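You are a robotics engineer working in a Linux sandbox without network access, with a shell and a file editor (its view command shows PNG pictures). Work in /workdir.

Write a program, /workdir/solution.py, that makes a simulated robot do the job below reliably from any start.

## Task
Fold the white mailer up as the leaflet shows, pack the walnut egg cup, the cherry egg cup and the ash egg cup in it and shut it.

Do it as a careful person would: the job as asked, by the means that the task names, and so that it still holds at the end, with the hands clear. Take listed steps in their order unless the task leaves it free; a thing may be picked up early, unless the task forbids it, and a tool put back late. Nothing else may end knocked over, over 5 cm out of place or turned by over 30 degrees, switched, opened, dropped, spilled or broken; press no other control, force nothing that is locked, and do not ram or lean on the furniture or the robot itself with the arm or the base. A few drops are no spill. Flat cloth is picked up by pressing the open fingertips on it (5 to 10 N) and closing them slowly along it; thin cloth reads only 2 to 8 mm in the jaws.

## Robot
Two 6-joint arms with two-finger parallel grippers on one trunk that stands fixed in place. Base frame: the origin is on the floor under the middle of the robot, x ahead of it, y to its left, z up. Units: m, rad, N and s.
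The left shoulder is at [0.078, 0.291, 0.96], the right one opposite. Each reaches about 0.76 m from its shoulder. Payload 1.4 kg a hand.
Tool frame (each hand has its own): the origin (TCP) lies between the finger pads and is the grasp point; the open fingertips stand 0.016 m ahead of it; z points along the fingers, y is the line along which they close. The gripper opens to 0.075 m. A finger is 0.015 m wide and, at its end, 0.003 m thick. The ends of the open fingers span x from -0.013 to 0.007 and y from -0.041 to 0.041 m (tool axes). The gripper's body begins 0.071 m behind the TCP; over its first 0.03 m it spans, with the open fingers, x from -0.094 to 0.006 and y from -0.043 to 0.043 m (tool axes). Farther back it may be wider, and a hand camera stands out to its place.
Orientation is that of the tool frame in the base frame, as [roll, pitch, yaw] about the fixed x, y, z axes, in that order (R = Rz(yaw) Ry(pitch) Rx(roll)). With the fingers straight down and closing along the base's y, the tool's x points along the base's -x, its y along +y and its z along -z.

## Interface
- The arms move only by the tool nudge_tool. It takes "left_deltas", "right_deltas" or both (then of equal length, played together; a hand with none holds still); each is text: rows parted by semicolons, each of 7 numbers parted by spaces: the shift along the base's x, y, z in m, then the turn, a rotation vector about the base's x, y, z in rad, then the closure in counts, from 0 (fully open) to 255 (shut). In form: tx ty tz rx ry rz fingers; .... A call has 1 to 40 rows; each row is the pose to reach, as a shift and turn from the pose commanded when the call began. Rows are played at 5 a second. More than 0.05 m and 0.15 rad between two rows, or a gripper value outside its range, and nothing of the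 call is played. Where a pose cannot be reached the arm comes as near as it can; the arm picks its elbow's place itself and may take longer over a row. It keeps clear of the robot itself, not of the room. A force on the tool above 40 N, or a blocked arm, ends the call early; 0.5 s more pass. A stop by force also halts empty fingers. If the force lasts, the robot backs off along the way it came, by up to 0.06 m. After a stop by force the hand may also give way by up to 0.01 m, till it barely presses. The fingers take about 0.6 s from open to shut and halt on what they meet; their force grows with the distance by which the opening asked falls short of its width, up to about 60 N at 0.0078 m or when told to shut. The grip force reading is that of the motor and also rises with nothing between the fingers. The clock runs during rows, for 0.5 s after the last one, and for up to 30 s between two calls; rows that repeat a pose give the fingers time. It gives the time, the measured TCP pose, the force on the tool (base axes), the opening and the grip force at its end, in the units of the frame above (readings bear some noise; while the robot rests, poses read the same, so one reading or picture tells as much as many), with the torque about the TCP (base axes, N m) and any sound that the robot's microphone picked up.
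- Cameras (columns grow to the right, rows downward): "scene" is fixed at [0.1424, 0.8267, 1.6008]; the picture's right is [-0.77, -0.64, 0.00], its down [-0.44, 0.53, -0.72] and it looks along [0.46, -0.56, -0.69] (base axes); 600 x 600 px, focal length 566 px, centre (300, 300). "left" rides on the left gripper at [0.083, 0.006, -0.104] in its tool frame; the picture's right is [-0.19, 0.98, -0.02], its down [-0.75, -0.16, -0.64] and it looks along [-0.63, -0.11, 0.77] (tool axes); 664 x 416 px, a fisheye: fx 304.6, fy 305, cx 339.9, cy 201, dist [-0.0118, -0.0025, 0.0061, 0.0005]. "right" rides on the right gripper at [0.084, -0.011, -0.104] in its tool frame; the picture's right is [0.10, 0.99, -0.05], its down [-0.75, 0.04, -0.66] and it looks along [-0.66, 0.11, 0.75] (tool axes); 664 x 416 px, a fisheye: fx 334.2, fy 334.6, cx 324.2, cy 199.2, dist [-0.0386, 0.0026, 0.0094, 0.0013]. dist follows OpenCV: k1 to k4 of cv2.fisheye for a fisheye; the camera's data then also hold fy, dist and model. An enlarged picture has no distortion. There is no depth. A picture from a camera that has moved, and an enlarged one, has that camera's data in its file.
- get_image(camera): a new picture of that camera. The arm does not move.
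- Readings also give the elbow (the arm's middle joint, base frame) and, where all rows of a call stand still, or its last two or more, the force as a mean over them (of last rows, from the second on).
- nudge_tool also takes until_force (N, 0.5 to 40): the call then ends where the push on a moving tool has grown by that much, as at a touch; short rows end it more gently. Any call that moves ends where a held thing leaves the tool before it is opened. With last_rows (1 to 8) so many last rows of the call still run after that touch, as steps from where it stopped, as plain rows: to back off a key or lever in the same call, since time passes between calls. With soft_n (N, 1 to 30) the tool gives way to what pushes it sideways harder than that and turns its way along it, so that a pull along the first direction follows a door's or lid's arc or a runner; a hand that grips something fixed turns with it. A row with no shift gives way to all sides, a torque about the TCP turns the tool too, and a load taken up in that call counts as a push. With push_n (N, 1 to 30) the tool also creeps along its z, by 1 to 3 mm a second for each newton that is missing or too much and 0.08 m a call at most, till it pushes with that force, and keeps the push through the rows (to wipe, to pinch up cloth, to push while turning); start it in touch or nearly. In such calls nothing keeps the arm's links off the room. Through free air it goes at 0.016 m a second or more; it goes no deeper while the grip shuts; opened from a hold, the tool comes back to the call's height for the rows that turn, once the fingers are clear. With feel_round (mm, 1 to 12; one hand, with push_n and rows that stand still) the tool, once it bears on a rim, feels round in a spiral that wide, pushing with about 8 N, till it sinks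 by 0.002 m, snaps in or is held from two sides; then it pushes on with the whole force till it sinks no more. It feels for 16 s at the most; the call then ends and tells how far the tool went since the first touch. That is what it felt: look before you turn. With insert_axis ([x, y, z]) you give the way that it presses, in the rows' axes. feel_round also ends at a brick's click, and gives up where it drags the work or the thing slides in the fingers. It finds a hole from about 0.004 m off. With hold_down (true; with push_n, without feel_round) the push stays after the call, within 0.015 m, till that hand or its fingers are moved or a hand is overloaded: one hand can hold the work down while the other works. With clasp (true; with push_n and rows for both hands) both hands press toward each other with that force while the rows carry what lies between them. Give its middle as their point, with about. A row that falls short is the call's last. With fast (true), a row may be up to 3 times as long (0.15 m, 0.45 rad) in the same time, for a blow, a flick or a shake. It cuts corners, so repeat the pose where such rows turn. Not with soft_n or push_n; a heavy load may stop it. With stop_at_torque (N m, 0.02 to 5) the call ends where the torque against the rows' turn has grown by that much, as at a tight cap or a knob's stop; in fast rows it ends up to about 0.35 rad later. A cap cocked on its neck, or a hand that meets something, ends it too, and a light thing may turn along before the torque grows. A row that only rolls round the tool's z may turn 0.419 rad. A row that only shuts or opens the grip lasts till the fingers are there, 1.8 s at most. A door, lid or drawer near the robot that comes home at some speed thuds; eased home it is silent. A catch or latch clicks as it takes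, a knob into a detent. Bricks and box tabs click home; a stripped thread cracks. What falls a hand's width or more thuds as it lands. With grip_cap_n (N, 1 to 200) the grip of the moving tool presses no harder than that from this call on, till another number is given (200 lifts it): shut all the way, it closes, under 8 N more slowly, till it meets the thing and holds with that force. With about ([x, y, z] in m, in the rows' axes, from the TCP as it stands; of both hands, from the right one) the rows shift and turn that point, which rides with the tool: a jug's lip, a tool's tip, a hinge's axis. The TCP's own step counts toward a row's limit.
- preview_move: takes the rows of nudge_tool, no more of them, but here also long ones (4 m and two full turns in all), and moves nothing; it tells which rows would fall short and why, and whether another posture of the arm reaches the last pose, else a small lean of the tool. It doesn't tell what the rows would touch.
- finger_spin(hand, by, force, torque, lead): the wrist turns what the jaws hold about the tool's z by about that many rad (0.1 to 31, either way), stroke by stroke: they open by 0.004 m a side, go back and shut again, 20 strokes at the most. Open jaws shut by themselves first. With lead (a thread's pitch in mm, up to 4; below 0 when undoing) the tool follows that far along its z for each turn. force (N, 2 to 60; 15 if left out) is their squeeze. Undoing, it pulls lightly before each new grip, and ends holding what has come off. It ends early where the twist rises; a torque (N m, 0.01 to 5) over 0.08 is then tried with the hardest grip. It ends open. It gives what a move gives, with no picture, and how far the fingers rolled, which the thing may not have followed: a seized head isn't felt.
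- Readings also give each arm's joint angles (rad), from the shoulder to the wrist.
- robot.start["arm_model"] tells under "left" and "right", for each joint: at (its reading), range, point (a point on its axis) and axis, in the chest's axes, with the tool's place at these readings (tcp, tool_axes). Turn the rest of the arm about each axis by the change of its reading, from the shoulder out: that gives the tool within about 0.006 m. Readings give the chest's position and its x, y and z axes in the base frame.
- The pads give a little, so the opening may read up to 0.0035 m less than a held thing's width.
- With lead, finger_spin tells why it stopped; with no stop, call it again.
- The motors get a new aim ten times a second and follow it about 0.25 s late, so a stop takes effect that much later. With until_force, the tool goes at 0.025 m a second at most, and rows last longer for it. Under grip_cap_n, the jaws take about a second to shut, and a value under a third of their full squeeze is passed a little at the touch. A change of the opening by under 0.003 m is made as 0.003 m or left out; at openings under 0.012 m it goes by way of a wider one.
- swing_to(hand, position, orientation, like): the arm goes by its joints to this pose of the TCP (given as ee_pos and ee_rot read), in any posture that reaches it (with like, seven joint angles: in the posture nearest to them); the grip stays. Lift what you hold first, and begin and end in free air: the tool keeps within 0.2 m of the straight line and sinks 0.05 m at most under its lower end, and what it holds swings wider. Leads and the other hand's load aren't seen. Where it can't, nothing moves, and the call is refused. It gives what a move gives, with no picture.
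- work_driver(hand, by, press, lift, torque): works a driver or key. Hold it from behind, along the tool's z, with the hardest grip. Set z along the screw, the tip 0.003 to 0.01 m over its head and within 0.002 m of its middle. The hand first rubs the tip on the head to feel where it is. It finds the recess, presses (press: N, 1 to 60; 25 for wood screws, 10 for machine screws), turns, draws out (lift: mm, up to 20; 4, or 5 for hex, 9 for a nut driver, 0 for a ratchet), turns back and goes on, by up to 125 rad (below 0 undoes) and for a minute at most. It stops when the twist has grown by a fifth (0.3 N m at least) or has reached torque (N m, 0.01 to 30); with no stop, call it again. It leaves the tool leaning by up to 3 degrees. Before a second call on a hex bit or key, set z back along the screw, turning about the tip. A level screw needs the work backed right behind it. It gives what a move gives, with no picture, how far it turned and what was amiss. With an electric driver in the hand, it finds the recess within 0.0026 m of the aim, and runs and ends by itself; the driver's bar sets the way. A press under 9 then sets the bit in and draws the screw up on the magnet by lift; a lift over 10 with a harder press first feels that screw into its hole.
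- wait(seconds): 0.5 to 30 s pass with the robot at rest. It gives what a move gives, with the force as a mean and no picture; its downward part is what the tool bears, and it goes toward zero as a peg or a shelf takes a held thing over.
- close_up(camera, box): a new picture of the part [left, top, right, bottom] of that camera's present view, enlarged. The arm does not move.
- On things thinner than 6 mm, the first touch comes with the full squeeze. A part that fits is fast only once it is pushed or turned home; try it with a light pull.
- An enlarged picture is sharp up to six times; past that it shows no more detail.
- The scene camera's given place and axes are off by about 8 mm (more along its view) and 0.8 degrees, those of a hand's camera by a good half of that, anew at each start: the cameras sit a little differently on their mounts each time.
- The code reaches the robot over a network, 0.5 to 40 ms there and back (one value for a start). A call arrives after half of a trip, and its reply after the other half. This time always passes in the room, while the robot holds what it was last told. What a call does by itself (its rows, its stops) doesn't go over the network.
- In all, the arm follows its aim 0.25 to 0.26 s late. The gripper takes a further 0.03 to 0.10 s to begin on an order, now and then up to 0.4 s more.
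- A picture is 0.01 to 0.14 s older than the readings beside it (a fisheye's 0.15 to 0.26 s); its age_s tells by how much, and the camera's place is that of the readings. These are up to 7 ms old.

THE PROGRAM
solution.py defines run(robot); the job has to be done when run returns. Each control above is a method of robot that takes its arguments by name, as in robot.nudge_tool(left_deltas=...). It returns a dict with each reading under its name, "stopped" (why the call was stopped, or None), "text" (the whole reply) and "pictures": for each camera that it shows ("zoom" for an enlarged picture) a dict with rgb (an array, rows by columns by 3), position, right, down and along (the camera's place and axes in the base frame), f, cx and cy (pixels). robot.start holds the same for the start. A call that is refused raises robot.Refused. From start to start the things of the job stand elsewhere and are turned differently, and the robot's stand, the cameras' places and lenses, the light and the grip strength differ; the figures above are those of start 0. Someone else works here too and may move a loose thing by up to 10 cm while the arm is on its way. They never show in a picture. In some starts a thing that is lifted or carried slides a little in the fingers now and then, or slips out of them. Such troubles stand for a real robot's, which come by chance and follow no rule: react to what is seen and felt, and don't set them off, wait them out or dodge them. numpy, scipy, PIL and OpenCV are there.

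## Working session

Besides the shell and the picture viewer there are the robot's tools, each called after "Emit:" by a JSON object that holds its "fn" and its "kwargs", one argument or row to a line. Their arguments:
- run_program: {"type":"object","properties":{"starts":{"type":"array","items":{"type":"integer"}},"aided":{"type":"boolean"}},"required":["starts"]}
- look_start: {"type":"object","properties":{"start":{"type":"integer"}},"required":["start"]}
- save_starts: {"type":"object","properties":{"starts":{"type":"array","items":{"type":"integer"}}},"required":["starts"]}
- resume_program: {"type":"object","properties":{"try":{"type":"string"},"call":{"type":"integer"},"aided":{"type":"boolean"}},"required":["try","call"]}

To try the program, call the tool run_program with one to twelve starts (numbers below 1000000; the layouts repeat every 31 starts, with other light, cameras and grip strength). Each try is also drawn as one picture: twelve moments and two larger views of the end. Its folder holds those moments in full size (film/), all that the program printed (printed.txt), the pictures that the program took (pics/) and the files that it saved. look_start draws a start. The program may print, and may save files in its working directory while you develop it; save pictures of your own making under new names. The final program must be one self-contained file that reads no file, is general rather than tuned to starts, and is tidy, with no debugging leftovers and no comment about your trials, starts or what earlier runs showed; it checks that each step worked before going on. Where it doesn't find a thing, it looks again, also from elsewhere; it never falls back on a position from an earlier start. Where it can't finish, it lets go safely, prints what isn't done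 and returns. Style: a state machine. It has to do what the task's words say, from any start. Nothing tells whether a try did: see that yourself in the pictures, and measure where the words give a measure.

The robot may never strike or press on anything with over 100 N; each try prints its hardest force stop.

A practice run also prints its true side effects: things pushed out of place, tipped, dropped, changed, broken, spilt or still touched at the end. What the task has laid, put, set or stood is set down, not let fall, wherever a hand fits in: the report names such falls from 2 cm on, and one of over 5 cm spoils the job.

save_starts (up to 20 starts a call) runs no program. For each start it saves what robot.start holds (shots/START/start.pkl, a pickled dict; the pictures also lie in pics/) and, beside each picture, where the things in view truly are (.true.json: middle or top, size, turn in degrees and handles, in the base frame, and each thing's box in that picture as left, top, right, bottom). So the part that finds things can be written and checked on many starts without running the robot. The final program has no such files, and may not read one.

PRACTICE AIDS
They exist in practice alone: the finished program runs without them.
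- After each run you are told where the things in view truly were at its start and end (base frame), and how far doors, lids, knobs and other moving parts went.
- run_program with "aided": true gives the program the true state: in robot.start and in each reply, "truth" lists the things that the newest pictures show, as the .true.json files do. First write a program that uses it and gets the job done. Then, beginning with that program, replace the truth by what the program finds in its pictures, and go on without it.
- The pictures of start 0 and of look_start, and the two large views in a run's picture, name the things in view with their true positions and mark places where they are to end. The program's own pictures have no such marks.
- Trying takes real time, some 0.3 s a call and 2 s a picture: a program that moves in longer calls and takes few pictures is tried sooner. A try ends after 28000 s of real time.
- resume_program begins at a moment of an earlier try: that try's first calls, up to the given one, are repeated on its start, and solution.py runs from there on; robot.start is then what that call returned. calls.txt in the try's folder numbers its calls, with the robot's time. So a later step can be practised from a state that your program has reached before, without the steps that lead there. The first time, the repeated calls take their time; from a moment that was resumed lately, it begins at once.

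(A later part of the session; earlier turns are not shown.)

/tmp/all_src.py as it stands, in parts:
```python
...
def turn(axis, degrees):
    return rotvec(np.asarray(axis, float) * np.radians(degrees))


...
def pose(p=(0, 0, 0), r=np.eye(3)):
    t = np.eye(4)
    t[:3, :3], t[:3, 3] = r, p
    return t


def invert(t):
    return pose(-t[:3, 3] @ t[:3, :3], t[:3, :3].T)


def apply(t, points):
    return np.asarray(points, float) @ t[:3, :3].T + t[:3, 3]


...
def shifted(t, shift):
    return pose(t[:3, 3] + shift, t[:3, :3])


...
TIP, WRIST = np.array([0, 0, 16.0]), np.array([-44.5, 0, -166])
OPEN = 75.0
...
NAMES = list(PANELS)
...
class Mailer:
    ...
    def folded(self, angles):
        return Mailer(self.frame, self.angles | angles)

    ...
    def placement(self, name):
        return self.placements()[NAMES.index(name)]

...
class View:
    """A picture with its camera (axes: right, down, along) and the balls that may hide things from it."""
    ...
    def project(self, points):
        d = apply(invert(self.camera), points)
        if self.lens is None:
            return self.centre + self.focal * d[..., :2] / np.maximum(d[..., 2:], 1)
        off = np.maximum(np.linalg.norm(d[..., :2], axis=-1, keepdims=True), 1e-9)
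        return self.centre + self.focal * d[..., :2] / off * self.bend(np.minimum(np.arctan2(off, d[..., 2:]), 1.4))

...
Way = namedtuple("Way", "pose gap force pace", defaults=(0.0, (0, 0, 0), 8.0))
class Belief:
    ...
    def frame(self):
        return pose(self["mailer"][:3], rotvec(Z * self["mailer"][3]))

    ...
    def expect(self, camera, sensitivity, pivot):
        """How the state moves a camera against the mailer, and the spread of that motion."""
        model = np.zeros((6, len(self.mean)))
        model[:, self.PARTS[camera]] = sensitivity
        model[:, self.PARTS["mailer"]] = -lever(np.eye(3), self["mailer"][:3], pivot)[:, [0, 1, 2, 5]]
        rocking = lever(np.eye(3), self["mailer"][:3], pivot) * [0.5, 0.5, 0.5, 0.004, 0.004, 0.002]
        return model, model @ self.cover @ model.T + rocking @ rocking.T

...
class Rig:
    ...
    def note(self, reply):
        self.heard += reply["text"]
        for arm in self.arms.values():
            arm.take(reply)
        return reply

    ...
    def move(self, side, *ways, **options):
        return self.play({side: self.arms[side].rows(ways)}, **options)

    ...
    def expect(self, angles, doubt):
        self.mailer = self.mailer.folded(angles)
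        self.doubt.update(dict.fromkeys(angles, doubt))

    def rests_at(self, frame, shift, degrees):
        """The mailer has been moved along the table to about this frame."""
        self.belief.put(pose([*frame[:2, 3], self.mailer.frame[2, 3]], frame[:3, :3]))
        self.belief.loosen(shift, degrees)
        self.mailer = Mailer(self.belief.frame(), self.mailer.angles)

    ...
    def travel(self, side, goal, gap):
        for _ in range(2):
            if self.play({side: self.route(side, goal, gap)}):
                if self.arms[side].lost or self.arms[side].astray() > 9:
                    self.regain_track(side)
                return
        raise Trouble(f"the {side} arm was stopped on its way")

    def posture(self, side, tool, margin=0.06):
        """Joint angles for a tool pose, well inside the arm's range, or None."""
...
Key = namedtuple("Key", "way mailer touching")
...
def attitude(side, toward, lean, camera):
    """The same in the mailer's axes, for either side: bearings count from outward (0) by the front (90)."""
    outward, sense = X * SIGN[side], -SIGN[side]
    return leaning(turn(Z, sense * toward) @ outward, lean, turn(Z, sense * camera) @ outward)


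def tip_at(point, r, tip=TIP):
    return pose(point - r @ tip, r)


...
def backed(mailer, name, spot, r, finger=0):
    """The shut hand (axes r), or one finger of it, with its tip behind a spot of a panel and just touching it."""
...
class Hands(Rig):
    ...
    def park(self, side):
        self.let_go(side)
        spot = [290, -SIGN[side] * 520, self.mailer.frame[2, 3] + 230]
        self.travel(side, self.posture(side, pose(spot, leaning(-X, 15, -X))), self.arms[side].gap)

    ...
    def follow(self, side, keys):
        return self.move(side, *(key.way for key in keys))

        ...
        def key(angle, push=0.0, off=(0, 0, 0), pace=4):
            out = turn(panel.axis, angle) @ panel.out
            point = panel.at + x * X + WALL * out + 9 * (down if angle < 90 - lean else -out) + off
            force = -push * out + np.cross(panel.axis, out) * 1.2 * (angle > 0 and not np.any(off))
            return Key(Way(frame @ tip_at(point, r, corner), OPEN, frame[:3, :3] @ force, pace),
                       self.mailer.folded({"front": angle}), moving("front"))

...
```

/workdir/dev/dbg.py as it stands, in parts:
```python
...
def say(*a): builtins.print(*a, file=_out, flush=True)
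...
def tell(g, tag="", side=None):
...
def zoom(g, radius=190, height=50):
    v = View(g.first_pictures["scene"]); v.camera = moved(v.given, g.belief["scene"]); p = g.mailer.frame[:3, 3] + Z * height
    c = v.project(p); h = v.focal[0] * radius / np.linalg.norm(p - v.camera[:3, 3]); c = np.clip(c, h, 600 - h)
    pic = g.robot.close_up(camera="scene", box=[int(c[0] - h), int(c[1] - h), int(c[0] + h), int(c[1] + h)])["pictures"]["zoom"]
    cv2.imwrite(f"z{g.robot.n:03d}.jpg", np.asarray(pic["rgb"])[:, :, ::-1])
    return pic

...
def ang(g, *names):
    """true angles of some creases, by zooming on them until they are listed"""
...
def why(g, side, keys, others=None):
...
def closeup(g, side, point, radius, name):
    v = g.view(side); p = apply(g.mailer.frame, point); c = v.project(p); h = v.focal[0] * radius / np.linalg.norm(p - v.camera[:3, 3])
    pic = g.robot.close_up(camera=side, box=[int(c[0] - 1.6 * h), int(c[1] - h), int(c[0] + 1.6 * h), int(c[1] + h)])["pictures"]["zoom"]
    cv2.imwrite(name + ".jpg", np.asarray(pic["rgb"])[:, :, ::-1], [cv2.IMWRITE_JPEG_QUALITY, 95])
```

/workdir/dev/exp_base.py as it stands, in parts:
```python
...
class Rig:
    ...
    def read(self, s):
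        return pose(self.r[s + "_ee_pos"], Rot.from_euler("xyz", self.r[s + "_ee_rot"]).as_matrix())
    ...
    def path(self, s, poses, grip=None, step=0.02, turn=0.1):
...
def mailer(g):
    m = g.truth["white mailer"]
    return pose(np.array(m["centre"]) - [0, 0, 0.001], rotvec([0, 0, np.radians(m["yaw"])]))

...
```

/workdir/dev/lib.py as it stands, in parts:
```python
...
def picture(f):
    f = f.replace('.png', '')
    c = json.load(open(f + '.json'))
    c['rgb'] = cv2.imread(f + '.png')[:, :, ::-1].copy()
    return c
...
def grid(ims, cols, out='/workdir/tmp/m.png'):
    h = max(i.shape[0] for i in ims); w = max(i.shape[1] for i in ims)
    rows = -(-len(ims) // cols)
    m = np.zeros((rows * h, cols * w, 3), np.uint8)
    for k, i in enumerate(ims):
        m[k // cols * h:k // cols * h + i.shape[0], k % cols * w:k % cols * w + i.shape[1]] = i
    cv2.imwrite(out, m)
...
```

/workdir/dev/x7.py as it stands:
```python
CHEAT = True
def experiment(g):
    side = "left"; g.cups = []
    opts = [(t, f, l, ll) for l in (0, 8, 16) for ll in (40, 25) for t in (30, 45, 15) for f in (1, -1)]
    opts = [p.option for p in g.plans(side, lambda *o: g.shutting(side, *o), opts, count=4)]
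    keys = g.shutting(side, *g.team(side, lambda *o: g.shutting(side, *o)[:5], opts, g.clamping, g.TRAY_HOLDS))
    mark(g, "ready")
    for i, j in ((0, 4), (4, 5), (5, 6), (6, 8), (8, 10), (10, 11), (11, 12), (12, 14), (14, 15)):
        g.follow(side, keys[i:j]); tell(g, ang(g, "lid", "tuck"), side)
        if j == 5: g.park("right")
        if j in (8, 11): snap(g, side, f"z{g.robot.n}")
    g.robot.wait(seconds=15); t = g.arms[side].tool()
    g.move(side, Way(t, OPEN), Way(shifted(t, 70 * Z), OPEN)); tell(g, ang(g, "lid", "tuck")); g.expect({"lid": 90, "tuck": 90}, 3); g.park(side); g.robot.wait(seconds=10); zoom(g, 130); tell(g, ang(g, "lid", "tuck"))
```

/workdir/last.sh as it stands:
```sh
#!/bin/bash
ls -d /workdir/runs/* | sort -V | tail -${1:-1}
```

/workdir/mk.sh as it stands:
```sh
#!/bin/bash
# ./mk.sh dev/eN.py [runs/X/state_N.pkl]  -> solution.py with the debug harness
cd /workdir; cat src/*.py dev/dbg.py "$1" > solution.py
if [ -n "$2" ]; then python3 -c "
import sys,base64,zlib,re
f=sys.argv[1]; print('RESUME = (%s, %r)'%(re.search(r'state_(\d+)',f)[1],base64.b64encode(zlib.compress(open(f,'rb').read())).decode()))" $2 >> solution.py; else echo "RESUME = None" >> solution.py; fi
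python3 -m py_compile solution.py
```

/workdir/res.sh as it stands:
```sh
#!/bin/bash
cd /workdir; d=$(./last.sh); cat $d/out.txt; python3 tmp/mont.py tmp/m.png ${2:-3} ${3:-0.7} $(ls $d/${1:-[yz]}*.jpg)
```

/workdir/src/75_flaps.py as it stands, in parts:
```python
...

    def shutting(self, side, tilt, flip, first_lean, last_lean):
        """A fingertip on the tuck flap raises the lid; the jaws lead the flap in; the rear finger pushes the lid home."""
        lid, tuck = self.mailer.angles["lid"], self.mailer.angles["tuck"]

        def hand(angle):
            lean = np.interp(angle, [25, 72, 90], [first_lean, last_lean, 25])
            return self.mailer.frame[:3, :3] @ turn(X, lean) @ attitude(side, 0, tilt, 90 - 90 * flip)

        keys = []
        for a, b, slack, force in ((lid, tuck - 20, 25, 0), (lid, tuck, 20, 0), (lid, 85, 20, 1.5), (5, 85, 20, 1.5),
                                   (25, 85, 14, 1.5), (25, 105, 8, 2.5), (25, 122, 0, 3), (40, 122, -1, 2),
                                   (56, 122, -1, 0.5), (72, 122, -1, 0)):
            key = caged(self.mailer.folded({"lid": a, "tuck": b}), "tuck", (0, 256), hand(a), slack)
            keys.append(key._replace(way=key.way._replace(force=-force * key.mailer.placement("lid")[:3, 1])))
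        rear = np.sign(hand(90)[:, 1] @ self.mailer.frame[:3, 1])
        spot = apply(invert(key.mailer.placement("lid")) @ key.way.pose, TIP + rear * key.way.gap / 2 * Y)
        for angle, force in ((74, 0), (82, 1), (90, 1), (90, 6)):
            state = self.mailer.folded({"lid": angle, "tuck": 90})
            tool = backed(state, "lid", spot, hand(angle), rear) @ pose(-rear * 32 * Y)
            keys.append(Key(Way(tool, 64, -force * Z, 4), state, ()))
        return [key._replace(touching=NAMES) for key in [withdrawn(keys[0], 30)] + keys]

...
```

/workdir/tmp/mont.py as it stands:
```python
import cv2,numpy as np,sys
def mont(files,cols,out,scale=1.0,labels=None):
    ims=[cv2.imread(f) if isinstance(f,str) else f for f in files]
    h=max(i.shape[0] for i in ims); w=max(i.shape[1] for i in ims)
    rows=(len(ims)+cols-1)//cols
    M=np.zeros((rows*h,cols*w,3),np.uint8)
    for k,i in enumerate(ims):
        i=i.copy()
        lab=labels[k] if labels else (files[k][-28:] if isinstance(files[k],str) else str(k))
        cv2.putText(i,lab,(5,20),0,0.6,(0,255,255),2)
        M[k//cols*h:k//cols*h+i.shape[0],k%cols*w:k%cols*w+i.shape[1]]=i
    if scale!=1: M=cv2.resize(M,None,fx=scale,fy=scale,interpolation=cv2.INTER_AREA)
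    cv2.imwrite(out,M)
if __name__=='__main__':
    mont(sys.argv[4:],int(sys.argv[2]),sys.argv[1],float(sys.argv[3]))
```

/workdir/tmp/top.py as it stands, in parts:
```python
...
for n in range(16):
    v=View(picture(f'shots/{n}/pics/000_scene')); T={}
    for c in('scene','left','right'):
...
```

```bash
cd /workdir && ./res.sh | cut -c1-150 | grep -v "plan "
```

```text
[430] look r FAILED 0.3s box=[412  12 746],-88,0 est=[405.3  13.4 743.1],-87.7 
[430] look r FAILED 0.3s box=[412  12 746],-88,0 est=[405.3  13.4 743.1],-87.7 
[436] look l 0.79x192 0.2s box=[414  13 746],-88,0 est=[409.9  13.6 743.1],-87.9 
=== MARK ready call 436
[437] lid=-27 tuck=81 l tip=[ -3.1 121.9 180.8] aim=[ -0.  124.7 178.6] F=[ 1.  2. -0.] o=62 box=[414  13 746],-88,0  lid=-27 tuck=81
[438] lid=0 tuck=90 l tip=[ -3.6  46.8 176.8] aim=[ -0.   46.6 176.9] F=[1. 1. 1.] o=50 box=[414  13 746],-88,0  back=91 lid=0 tuck=90
[441] lid=17 tuck=95 l tip=[ -4.1   8.8 157.6] aim=[ -0.    6.3 156.2] F=[0. 1. 1.] o=47 box=[414  13 746],-88,0  lid=17 tuck=95
[442] lid=21 tuck=126 l tip=[ -5.3   9.4 137.6] aim=[ -0.    8.5 137.2] F=[ 0. -1.  2.] o=31 box=[414  13 746],-88,0  lid=21 tuck=126
[444] lid=44 tuck=131 l tip=[  0.2 -16.7 108.8] aim=[ -0.  -24.2  97.3] F=[-1. -0.  1.] o=31 box=[417  10 746],-88,0  lid=44 tuck=131
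[445] lid=63 tuck=124 l tip=[  3.3 -25.6  82.7] aim=[ -0.  -30.8  72.1] F=[1. 1. 1.] o=34 box=[424   6 746],-88,0  lid=63 tuck=124
[447] lid=64 tuck=75 l tip=[  2.6 -34.4  72. ] aim=[ -0.  -43.5  61.5] F=[-1. -0.  2.] o=64 box=[427   7 746],-88,0  tuck=75
[448] lid=63 tuck=72 l tip=[ 11.9 -28.3  76.7] aim=[ -0.  -51.9  46.7] F=[-2. -2.  5.] o=65 box=[434  -2 746],-88,0  tuck=72
[449] lid=63 tuck=71 l tip=[ 10.6 -30.3  73.5] aim=[ -0.  -51.9  46.7] F=[ 0. -1.  7.] o=66 box=[435  -2 746],-88,0 
[451] lid=43 tuck=72 box=[426  10 746],-90,0 est=[409.9  13.6 743.1],-87.9  lid=43/-29 tuck=72/60
[460] lid=? tuck=? box=[442  17 746],-100,0 est=[409.9  13.6 743.1],-87.9  lid=?/90~3 tuck=?/90~3
=== MARK end call 460
```

View /workdir/tmp/m.png

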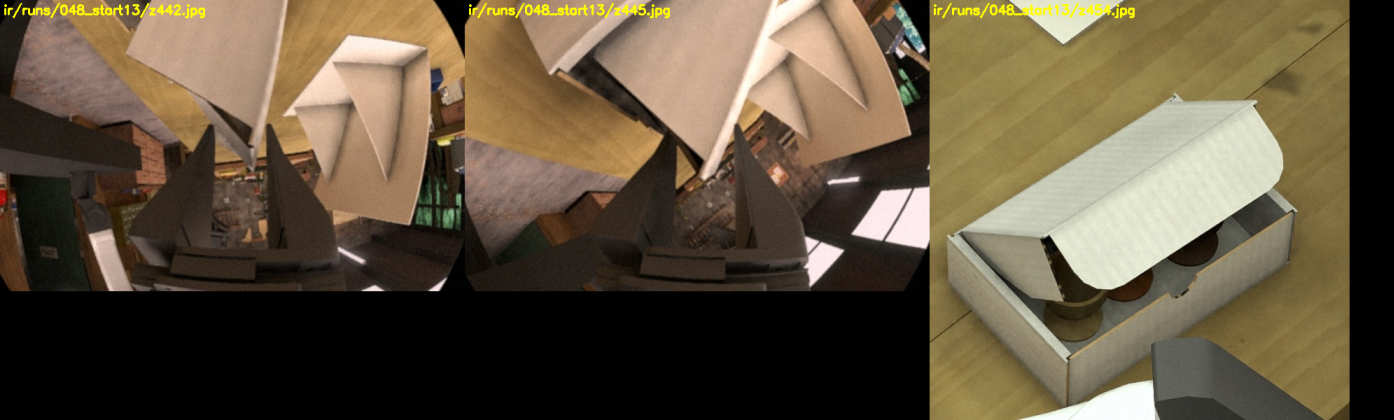

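```bash
cd /workdir && cat > dev/x8.py <<'EOF'
def experiment(g):
    g.note(g.robot.start); g.expect({"lid": 63, "tuck": 72}, 1); g.rests_at(pose([431, -1, 743], turn(Z, -88)), 3, 1)
    say(ang(g, "left wing", "right wing", "lid", "tuck", "back")); zoom(g, 130)
    s = "right"
    for n, (p, r) in enumerate((((150, -20, 110), attitude(s, 20, 35, 20)), ((90, -110, 90), attitude(s, 50, 35, 50)))):
        q = g.posture(s, g.mailer.frame @ tip_at(p, r))
        if q is not None:
            g.travel(s, q, OPEN); closeup(g, s, (0, 0, 60), 80, f"z9{n}")
    closeup(g, "left", (-70, 0, 50), 40, "z93"); say(ang(g, "left wing", "right wing", "lid", "tuck", "back"))
EOF
./mk.sh dev/x8.py runs/048_start13/state_460.pkl
```

```text
(no output)
```

Emit:
{"fn": "resume_program", "kwargs": {
  "try": "048_start13",
  "call": 449,
  "aided": true
}}

```text
start 13: the program ran to its end; ended at 1179 s after 9 calls; force stops 0; side effects: order box lid is still touched; order box flap is still touched; picture: runs/049_start13/film.png
truly, at the start (base frame, m): white mailer middle [0.41, 0.018, 0.746], turned -72.0 degrees; walnut egg cup middle [0.436, -0.306, 0.768], turned -77.0 degrees; white mailer inside top [0.414, 0.019, 0.747], turned -72.0 degrees; cherry egg cup middle [0.31, -0.228, 0.768], turned -109.0 degrees; ash egg cup middle [0.39, -0.217, 0.768], turned -77.0 degrees; white mailer front wall middle [0.329, -0.008, 0.746], turned to 0.0 degrees (shut 90.0, open 0.0); white mailer left front ear middle [0.295, 0.101, 0.746], turned to -0.0 degrees (shut 90.0, open 0.0); white mailer left outer wall middle [0.374, 0.13, 0.746], turned to 0.0 degrees (shut 90.0, open 0.0); white mailer left wall top middle [0.365, 0.158, 0.746], turned to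 0.0 degrees (shut 90.0, open 0.0); white mailer right front ear middle [0.365, -0.116, 0.746], turned to -0.0 degrees (shut 90.0, open 0.0); white mailer left inner wall middle [0.356, 0.186, 0.746], turned to 0.0 degrees (shut 90.0, open 0.0); white mailer right inner wall middle [0.464, -0.15, 0.746], turned to 0.0 degrees (shut 90.0, open 0.0); white mailer right wall top middle [0.455, -0.122, 0.746], turned to 0.0 degrees (shut 90.0, open 0.0); white mailer right outer wall middle [0.446, -0.094, 0.746], turned to 0.0 degrees (shut 90.0, open 0.0); white mailer back wall middle [0.491, 0.044, 0.746], turned to -0.0 degrees (shut 90.0, open 0.0); white mailer left back ear middle [0.455, 0.152, 0.746], turned to 0.0 degrees (shut 90.0, open 0.0)
truly, at the end (base frame, m): white mailer middle [0.435, -0.002, 0.746], turned -88.0 degrees; walnut egg cup middle [0.427, -0.049, 0.77], turned 0.0 degrees; cherry egg cup middle [0.431, 0.001, 0.77], turned -5.0 degrees; ash egg cup middle [0.427, 0.046, 0.77], turned -112.0 degrees; white mailer tuck flap middle [0.373, -0.005, 0.834], turned to 71.3 degrees (shut 90.0, open 0.0); white mailer lid middle [0.441, -0.002, 0.826], turned to 63.1 degrees (shut 90.0, open 0.0); white mailer front wall middle [0.376, -0.005, 0.773], turned to 90.6 degrees (shut 90.0, open 0.0); white mailer left lid wing middle [0.427, 0.079, 0.809], turned to 93.3 degrees (shut 90.0, open 0.0); white mailer left wall top middle [0.431, 0.086, 0.8], turned to 88.3 degrees (shut 90.0, open 0.0); white mailer right lid wing middle [0.433, -0.084, 0.809], turned to 93.6 degrees (shut 90.0, open 0.0); white mailer left inner wall middle [0.431, 0.083, 0.774], turned to 90.9 degrees (shut 90.0, open 0.0); white mailer left outer wall middle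 [0.431, 0.089, 0.774], turned to 89.5 degrees (shut 90.0, open 0.0); white mailer right front ear middle [0.405, -0.092, 0.772], turned to 89.5 degrees (shut 90.0, open 0.0); white mailer right wall top middle [0.438, -0.091, 0.8], turned to 92.9 degrees (shut 90.0, open 0.0); white mailer back wall middle [0.493, 0.0, 0.773], turned to 90.8 degrees (shut 90.0, open 0.0); white mailer right inner wall middle [0.438, -0.088, 0.774], turned to 86.6 degrees (shut 90.0, open 0.0)
truly, parts that move: white mailer front wall turns from 90 (shut) to 0 (open) degrees: 0 at the start, 0 to 91.4 on the way, 90.6 at the end; white mailer left front ear turns from 90 (shut) to 0 (open) degrees: -0 at the start, -0 to 89.5 on the way, 89.5 at the end; white mailer left outer wall turns from 90 (shut) to 0 (open) degrees: 0 at the start, 0 to 89.5 on the way, 89.5 at the end; white mailer left wall top turns from 90 (shut) to 0 (open) degrees: 0 at the start, 0 to 88.3 on the way, 88.3 at the end; white mailer right front ear turns from 90 (shut) to 0 (open) degrees: -0 at the start, -0 to 89.5 on the way, 89.5 at the end; white mailer left inner wall turns from 90 (shut) to 0 (open) degrees: 0 at the start, 0 to 90.9 on the way, 90.9 at the end; white mailer right inner wall turns from 90 (shut) to 0 (open) degrees: 0 at the start, 0 to 86.7 on the way, 86.6 at the end; white mailer right wall top turns from 90 (shut) to 0 (open) degrees: 0 at the start, 0 to 93.1 on the way, 92.9 at the end
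```

```bash
cd /workdir && ./res.sh "z" 2 1 | cut -c1-150
```

```text
lw=93 rw=94 lid=63 tuck=71 back=91
2, in closeup
    pic = g.robot.close_up(camera=side, box=[int(c[0] - 1.6 * h), int(c[1] - h), int(c[0] + 1.6 * h), int(c[1] + h)])["pictures"]["zoom"]
          ~~~~~~~~~~~~~~~~^^^^^^^^^^^^^^^^^^^^^^^^^^^^^^^^^^^^^^^^^^^^^^^^^^^^^^^^^^^^^^^^^^^^^^^^^^^^^^^^^^^^^^^^^^^
  File "solution.py", line 1346, in call
    r = getattr(self.r, name)(**kw); self.n += 1; self.last = r; self.note(r); self.moved = self.moved if name in ("get_image", "close_up") else self.
           ~~~~~~~~~~~~^^
Refused: -143 is not a number from 0 to 416

=== MARK end call 468
```

View /workdir/tmp/m.png

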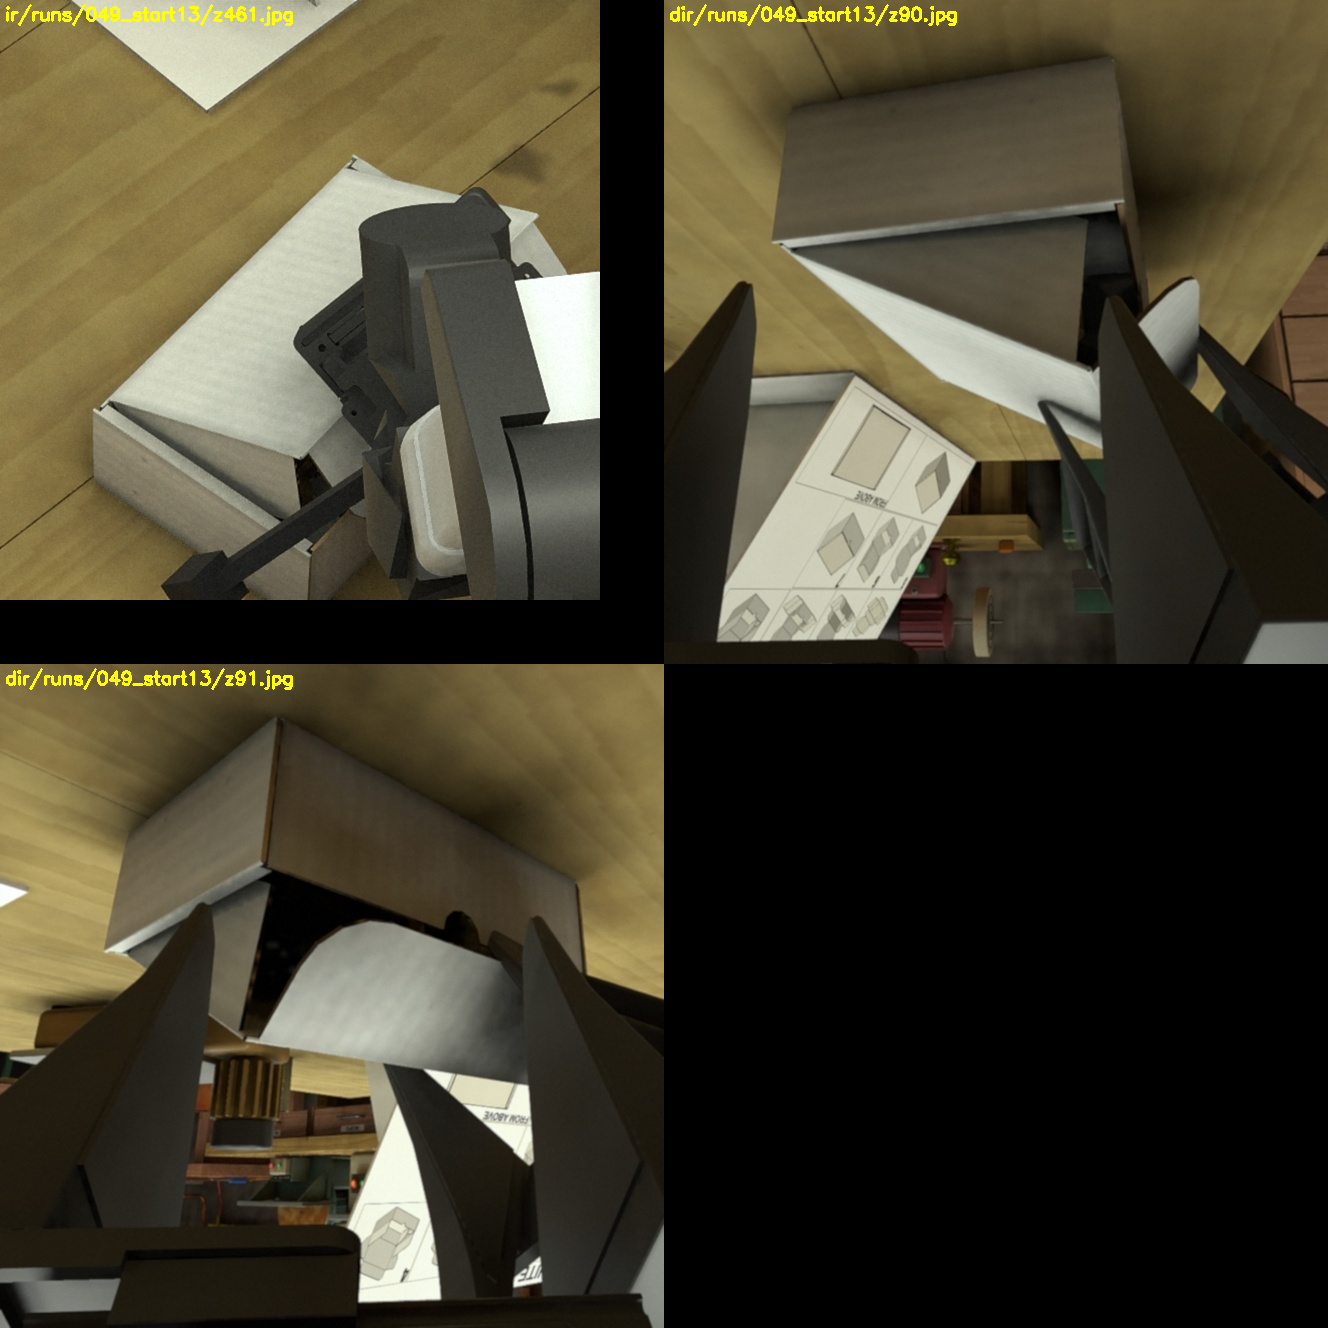

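```bash
cd /workdir && python3 - <<'EOF'
p='src/75_flaps.py'; s=open(p).read()
s=s.replace("first_lean, last_lean):","lean, caught):")
s=s.replace('''            lean = np.interp(angle, [25, 72, 90], [first_lean, last_lean, 25])
            return self.mailer.frame[:3, :3] @ turn(X, lean) @''','''            turned = np.interp(angle, [caught, 77, 90], [lean, lean + 77 - caught, 28])
            return self.mailer.frame[:3, :3] @ turn(X, turned) @''')
s=s.replace('''(25, 85, 14, 1.5), (25, 105, 8, 2.5), (25, 122, 0, 3), (40, 122, -1, 2),
                                   (56, 122, -1, 0.5), (72, 122, -1, 0)):''','''(caught, 85, 10, 1.5), (caught, 105, 5, 2), (caught, 118, 0, 2), (50, 118, -1, 1),
                                   (64, 118, -1, 0), (77, 118, -1, 0)):''')
s=s.replace("((74, 0), (82, 1), (90, 1), (90, 6))","((78, 0.5), (84, 1), (90, 1), (90, 6))").replace("-rear * 32 * Y","-rear * 28 * Y").replace("Way(tool, 64,","Way(tool, 56,")
open(p,'w').write(s)
EOF
sed -i 's/for ll in (40, 25)/for ll in (30, 38)/' dev/x7.py; ./mk.sh dev/x7.py runs/047_start13/state_428.pkl && python3 dev/dry.py | head -2
```

```text
     plan l [(13, (45, 1, 8, 38)), (2, (30, 1, 16, 38))] 0.4s
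     plan l [(25, (45, 1, 8, 38)), (35, (30, 1, 16, 38))] 0.1s
```

Emit:
{"fn": "resume_program", "kwargs": {
  "try": "047_start13",
  "call": 428,
  "aided": true
}}

```text
start 13: the program ran to its end; ended at 1207 s after 30 calls; force stops 0; side effects: none; picture: runs/050_start13/film.png
truly, at the start (base frame, m): white mailer middle [0.41, 0.018, 0.746], turned -72.0 degrees; walnut egg cup middle [0.436, -0.306, 0.768], turned -77.0 degrees; white mailer inside top [0.414, 0.019, 0.747], turned -72.0 degrees; cherry egg cup middle [0.31, -0.228, 0.768], turned -109.0 degrees; ash egg cup middle [0.39, -0.217, 0.768], turned -77.0 degrees; white mailer front wall middle [0.329, -0.008, 0.746], turned to 0.0 degrees (shut 90.0, open 0.0); white mailer left front ear middle [0.295, 0.101, 0.746], turned to -0.0 degrees (shut 90.0, open 0.0); white mailer left outer wall middle [0.374, 0.13, 0.746], turned to 0.0 degrees (shut 90.0, open 0.0); white mailer left wall top middle [0.365, 0.158, 0.746], turned to 0.0 degrees (shut 90.0, open 0.0); white mailer right front ear middle [0.365, -0.116, 0.746], turned to -0.0 degrees (shut 90.0, open 0.0); white mailer left inner wall middle [0.356, 0.186, 0.746], turned to 0.0 degrees (shut 90.0, open 0.0); white mailer right inner wall middle [0.464, -0.15, 0.746], turned to 0.0 degrees (shut 90.0, open 0.0); white mailer right wall top middle [0.455, -0.122, 0.746], turned to 0.0 degrees (shut 90.0, open 0.0); white mailer right outer wall middle [0.446, -0.094, 0.746], turned to 0.0 degrees (shut 90.0, open 0.0); white mailer back wall middle [0.491, 0.044, 0.746], turned to -0.0 degrees (shut 90.0, open 0.0); white mailer left back ear middle [0.455, 0.152, 0.746], turned to 0.0 degrees (shut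 90.0, open 0.0)
truly, at the end (base frame, m): white mailer middle [0.445, 0.011, 0.746], turned -107.0 degrees; walnut egg cup middle [0.422, -0.03, 0.77], turned -19.0 degrees; cherry egg cup middle [0.442, 0.015, 0.77], turned -24.0 degrees; ash egg cup middle [0.454, 0.058, 0.77], turned -133.0 degrees; mailer leaflet middle [0.702, 0.444, 0.878], turned -90.0 degrees
truly, parts that move: white mailer front wall turns from 90 (shut) to 0 (open) degrees: 0 at the start, 0 to 91.4 on the way, 89.4 at the end; white mailer left front ear turns from 90 (shut) to 0 (open) degrees: -0 at the start, -0 to 89.5 on the way, 89.5 at the end; white mailer left outer wall turns from 90 (shut) to 0 (open) degrees: 0 at the start, 0 to 89.5 on the way, 89.5 at the end; white mailer left wall top turns from 90 (shut) to 0 (open) degrees: 0 at the start, 0 to 88.3 on the way, 88.3 at the end; white mailer right front ear turns from 90 (shut) to 0 (open) degrees: -0 at the start, -0 to 89.5 on the way, 89.5 at the end; white mailer left inner wall turns from 90 (shut) to 0 (open) degrees: 0 at the start, 0 to 90.9 on the way, 90.9 at the end; white mailer right inner wall turns from 90 (shut) to 0 (open) degrees: 0 at the start, 0 to 86.7 on the way, 86.7 at the end; white mailer right wall top turns from 90 (shut) to 0 (open) degrees: 0 at the start, 0 to 93.1 on the way, 92.8 at the end
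```

```bash
cd /workdir && ./res.sh | cut -c1-150 | grep -v "plan "
```

```text
[431] look r FAILED 0.3s box=[412  12 746],-88,0 est=[405.3  13.4 743.1],-87.7 
[431] look r FAILED 0.2s box=[412  12 746],-88,0 est=[405.3  13.4 743.1],-87.7 
[434] look l 0.78x187 0.2s box=[413  13 746],-88,0 est=[409.1  12.6 743.1],-87.8 
=== MARK ready call 434
[435] lid=-26 tuck=86 l tip=[ -0.1 121.9 177.6] aim=[ -0.  124.3 178.7] F=[1. 4. 2.] o=62 box=[413  13 746],-88,0  lid=-26 tuck=86
[436] lid=0 tuck=95 l tip=[  0.8  45.1 174.4] aim=[ -0.   46.3 176.8] F=[1. 2. 0.] o=50 box=[413  13 746],-88,0  back=91 lid=0 tuck=95
[439] lid=25 tuck=102 l tip=[  0.3  -8.4 139.2] aim=[ -0.  -13.9 136.1] F=[-0.  1.  0.] o=47 box=[413  13 746],-88,0  lid=25 tuck=102
[440] lid=32 tuck=125 l tip=[ -0.4  -4.2 122.4] aim=[ -0.   -7.2 121.3] F=[1. 1. 2.] o=35 box=[413  13 746],-88,0  lid=32 tuck=125
[442] lid=57 tuck=127 l tip=[  2.6 -26.6  90.4] aim=[ -0.  -30.2  85. ] F=[-1. -0.  3.] o=35 box=[416  11 746],-88,0  lid=57 tuck=127
[443] lid=72 tuck=126 l tip=[  2.9 -32.4  69.7] aim=[ -0.  -34.8  64.1] F=[-0.  0.  2.] o=35 box=[417  10 746],-88,0  lid=72
[445] lid=59 tuck=90 l tip=[  6.3 -30.6  76.2] aim=[ -0.  -42.9  56.2] F=[-0.  1.  3.] o=56 box=[419   8 746],-88,0  lid=59 tuck=90
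[446] lid=50 tuck=96 l tip=[ 17.9 -21.9  88.4] aim=[ -0.  -50.7  46.9] F=[-1. -0.  4.] o=56 box=[421  -6 746],-88,0  front=89 lid=50 tuck=96
[447] lid=49 tuck=98 l tip=[ 15.2 -21.6  83.9] aim=[ -0.  -50.7  46.9] F=[0. 2. 8.] o=56 box=[421  -5 746],-88,0  tuck=98
[449] lid=34 tuck=70 box=[417   2 746],-89,0 est=[409.1  12.6 743.1],-87.8  lid=34/-29 tuck=70/60
[458] lid=? tuck=? box=[445  11 746],-107,0 est=[409.1  12.6 743.1],-87.8  lid=?/90~3 tuck=?/90~3
=== MARK end call 458
```

View /workdir/tmp/m.png

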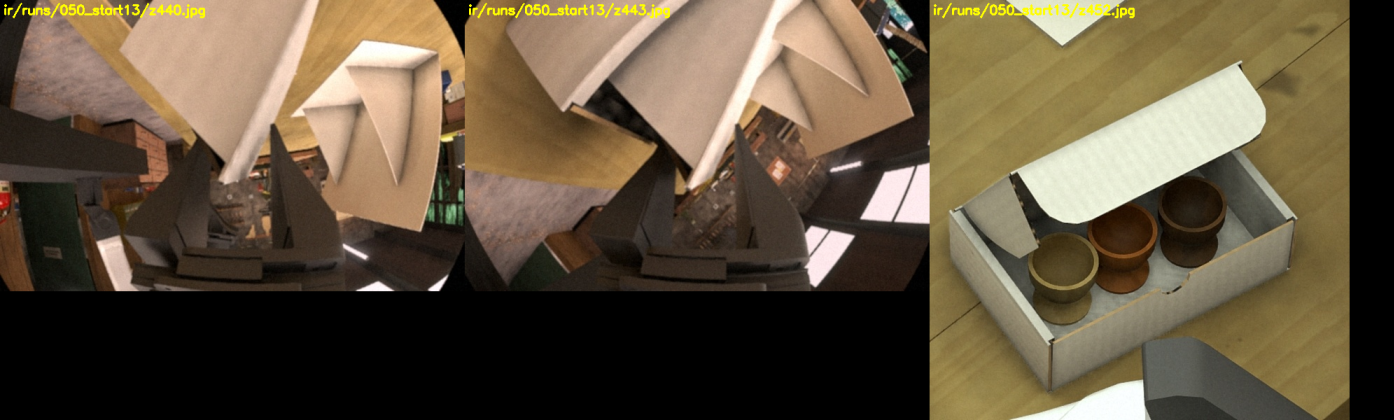

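```bash
cd /workdir && python3 - <<'EOF'
p='src/75_flaps.py'; s=open(p).read()
a=s.index('        def hand(angle)'); b=s.index('        keys = []\n        for a, b')
s=s[:a]+'''        def hand(turned):
            return self.mailer.frame[:3, :3] @ turn(X, turned) @ attitude(side, 0, tilt, 90 - 90 * flip)

'''+s[b:]
s=s.replace("hand(a), slack)","hand(lean + max(a - caught, 0)), slack)")
a=s.index('        rear = np.sign(hand'); b=s.index('        return [key._replace(touching=NAMES)')
s=s[:a]+'''        rear, gap = np.sign(hand(0)[:, 1] @ self.mailer.frame[:3, 1]), key.way.gap
        spot = apply(invert(key.mailer.placement("lid")) @ key.way.pose, TIP + rear * gap / 2 * Y)
        for angle, turned, more, force in ((77, lean + 65 - caught, 3, 0.5), (77, 22, 7, 1), (77, 12, 13, 1), (79, 12, 26, 1),
                                           (90, 12, 26, 1), (90, 12, 26, 6)):
            state = self.mailer.folded({"lid": angle, "tuck": 90})
            tool = backed(state, "lid", spot, hand(turned), rear) @ pose(-rear * (gap + more) / 2 * Y)
            keys.append(Key(Way(tool, gap + more, -force * Z, 4), state, ()))
'''+s[b:]
open(p,'w').write(s)
EOF
cat > dev/x7.py <<'EOF'
CHEAT = True
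def experiment(g):
    side = "left"; keys = g.shutting(side, 45, 1, 8, 38); say(why(g, side, keys[10:]))
    for i, j in ((0, 5), (5, 11), (11, 12), (12, 13), (13, 15), (15, 16), (16, 17)):
        g.follow(side, keys[i:j]); tell(g, ang(g, "lid", "tuck"), side)
        if j == 5: g.park("right")
    g.robot.wait(seconds=15); t = g.arms[side].tool()
    g.move(side, Way(t, OPEN), Way(shifted(t, 90 * Z), OPEN)); tell(g, ang(g, "lid", "tuck")); g.park(side); g.robot.wait(seconds=10); zoom(g, 130); tell(g, ang(g, "lid", "tuck"))
EOF
./mk.sh dev/x7.py runs/050_start13/state_434.pkl && python3 dev/dry.py | head -2
```

```text
plat 25, card 34, card 39, card 45, card 48, card 49, card 49
=== MARK end call 447
```

Emit:
{"fn": "resume_program", "kwargs": {
  "try": "050_start13",
  "call": 434,
  "aided": true
}}

```text
start 13: the program ran to its end; ended at 1204 s after 20 calls; force stops 0; side effects: none; picture: runs/051_start13/film.png
truly, at the start (base frame, m): white mailer middle [0.41, 0.018, 0.746], turned -72.0 degrees; walnut egg cup middle [0.436, -0.306, 0.768], turned -77.0 degrees; white mailer inside top [0.414, 0.019, 0.747], turned -72.0 degrees; cherry egg cup middle [0.31, -0.228, 0.768], turned -109.0 degrees; ash egg cup middle [0.39, -0.217, 0.768], turned -77.0 degrees; white mailer front wall middle [0.329, -0.008, 0.746], turned to 0.0 degrees (shut 90.0, open 0.0); white mailer left front ear middle [0.295, 0.101, 0.746], turned to -0.0 degrees (shut 90.0, open 0.0); white mailer left outer wall middle [0.374, 0.13, 0.746], turned to 0.0 degrees (shut 90.0, open 0.0); white mailer left wall top middle [0.365, 0.158, 0.746], turned to 0.0 degrees (shut 90.0, open 0.0); white mailer right front ear middle [0.365, -0.116, 0.746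], turned to -0.0 degrees (shut 90.0, open 0.0); white mailer left inner wall middle [0.356, 0.186, 0.746], turned to 0.0 degrees (shut 90.0, open 0.0); white mailer right inner wall middle [0.464, -0.15, 0.746], turned to 0.0 degrees (shut 90.0, open 0.0); white mailer right wall top middle [0.455, -0.122, 0.746], turned to 0.0 degrees (shut 90.0, open 0.0); white mailer right outer wall middle [0.446, -0.094, 0.746], turned to 0.0 degrees (shut 90.0, open 0.0); white mailer back wall middle [0.491, 0.044, 0.746], turned to -0.0 degrees (shut 90.0, open 0.0); white mailer left back ear middle [0.455, 0.152, 0.746], turned to 0.0 degrees (shut 90.0, open 0.0)
truly, at the end (base frame, m): mailer leaflet middle [0.702, 0.444, 0.878], turned -90.0 degrees
truly, parts that move: white mailer front wall turns from 90 (shut) to 0 (open) degrees: 0 at the start, 0 to 91.4 on the way, 89.3 at the end; white mailer left front ear turns from 90 (shut) to 0 (open) degrees: -0 at the start, -0 to 89.5 on the way, 89.5 at the end; white mailer left outer wall turns from 90 (shut) to 0 (open) degrees: 0 at the start, 0 to 89.5 on the way, 89.5 at the end; white mailer left wall top turns from 90 (shut) to 0 (open) degrees: 0 at the start, 0 to 88.3 on the way, 88.3 at the end; white mailer right front ear turns from 90 (shut) to 0 (open) degrees: -0 at the start, -0 to -0 on the way, -0 at the end; white mailer left inner wall turns from 90 (shut) to 0 (open) degrees: 0 at the start, 0 to 90.9 on the way, 90.9 at the end; white mailer right inner wall turns from 90 (shut) to 0 (open) degrees: 0 at the start, 0 to 86.7 on the way, 86.6 at the end; white mailer right wall top turns from 90 (shut) to 0 (open) degrees: 0 at the start, 0 to 93.1 on the way, 92.8 at the end
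```

```bash
cd /workdir && ./res.sh z 1 1| cut -c1-150 | grep -v "plan "
```

```text
plat 25, card 34, card 39, card 45, card 48, card 49, card 49
[435] lid=-1 tuck=97 l tip=[ -0.7  45.9 174. ] aim=[ -0.   46.3 176.8] F=[2. 3. 1.] o=50 box=[413  13 746],-88,0  back=91 lid=-1 tuck=97
[438] lid=73 tuck=124 l tip=[  3.5 -33.2  69.6] aim=[ -0.  -34.8  64.1] F=[0. 1. 2.] o=34 box=[419   9 746],-88,0  lid=73 tuck=124
[439] lid=72 tuck=113 l tip=[  2.6 -33.5  72.4] aim=[ -0.  -38.   67.5] F=[1. 0. 0.] o=37 box=[420   9 746],-88,0  tuck=113
[440] lid=73 tuck=102 l tip=[  1.7 -39.6  73.3] aim=[ -0.  -41.7  71.1] F=[-2. -1.  1.] o=41 box=[417  11 746],-88,0  tuck=102
[441] lid=76 tuck=100 l tip=[  0.6 -49.9  70.8] aim=[ -0.  -52.8  70.1] F=[0. 1. 1.] o=60 box=[417  11 746],-89,0  lid=76 tuck=100
[442] lid=86 tuck=93 l tip=[  1.1 -52.4  56.5] aim=[ -0.  -55.5  54.2] F=[-0. -1.  1.] o=60 box=[417  11 746],-89,0  front=89 lid=86 tuck=93
[443] lid=91 tuck=89 l tip=[ -2.9 -57.2  49.7] aim=[ -0.  -55.5  54.2] F=[1. 1. 5.] o=60 box=[417  11 746],-89,0  lid=91 tuck=89
[445] lid=91 tuck=89 box=[422  12 746],-89,0 est=[409.1  12.6 743.1],-87.8  lid=91/-29 tuck=89/60
[454] lid=? tuck=? box=[422  12 746],-89,0 est=[409.1  12.6 743.1],-87.8 
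=== MARK end call 454
```

View /workdir/tmp/m.png

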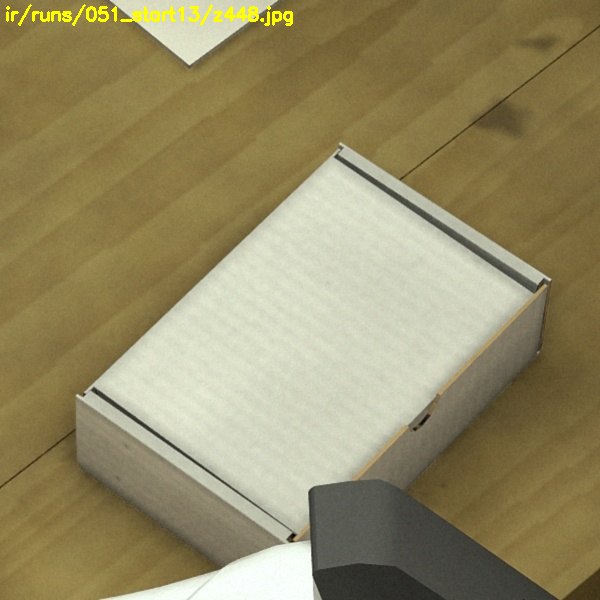

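```bash
cd /workdir
cat tmp/top.py; python3 - <<'EOF'
import sys; sys.path.insert(0,'dev')
from lib import *
ims=[]
for n in range(16):
    v=View(picture(f'shots/{n}/pics/000_scene'))
    xs,ys=np.meshgrid(np.arange(900,100,-3.5),np.arange(700,-650,-3.5),indexing='ij')
    P=v.project(np.stack([xs,ys,0*xs+742],-1)).astype(np.float32)
    im=cv2.remap(v.rgb,P[...,0],P[...,1],cv2.INTER_LINEAR)[:,:,::-1].astype(np.uint8).copy()
    cv2.putText(im,str(n),(3,15),0,.6,(0,255,255),2); ims.append(im)
grid(ims,4)
EOF
```

```text
import sys; sys.path.insert(0,'dev')
from lib import *
ims=[]
for n in range(16):
    v=View(picture(f'shots/{n}/pics/000_scene')); T={}
    for c in('scene','left','right'):
        t=json.load(open(f'shots/{n}/pics/000_{c}.true.json'))
        T.update({x['name']:x for x in (t if isinstance(t,list) else t['things'])})
    m=T['white mailer']; z=m['centre'][2]*1000
    Yy,Xx=np.meshgrid(np.arange(750,-600,-3.),np.arange(1050,150,-3.))
    px=v.project(np.stack([Xx,Yy,Xx*0+z],-1)); im=v.sample(v.rgb,px)*((px>0)&(px<599)).all(-1)[...,None]
    im=np.ascontiguousarray((255*(im[...,::-1]/255)**.7).astype(np.uint8))
    P=lambda x,y:(int((750-y)/3),int((1050-x)/3))
    for k,t in T.items():
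        if 'cup' in k: cv2.circle(im,P(t['centre'][0]*1000,t['centre'][1]*1000),7,(0,0,255),1)
    cv2.line(im,P(150,0),P(1050,0),(255,0,0),1); cv2.line(im,P(400,750),P(400,-600),(255,0,0),1)
    M=pose(np.array(m['centre'])*1000,turn(Z,m['yaw']))
    for p in apply(M,EDGE_POINT[EDGE_CUT])[::2]: cv2.circle(im,P(*p[:2]),0,(0,255,0),1)
    cv2.putText(im,str(n),(5,20),0,.7,(0,255,255),2); ims.append(im)
grid(ims,4)
```

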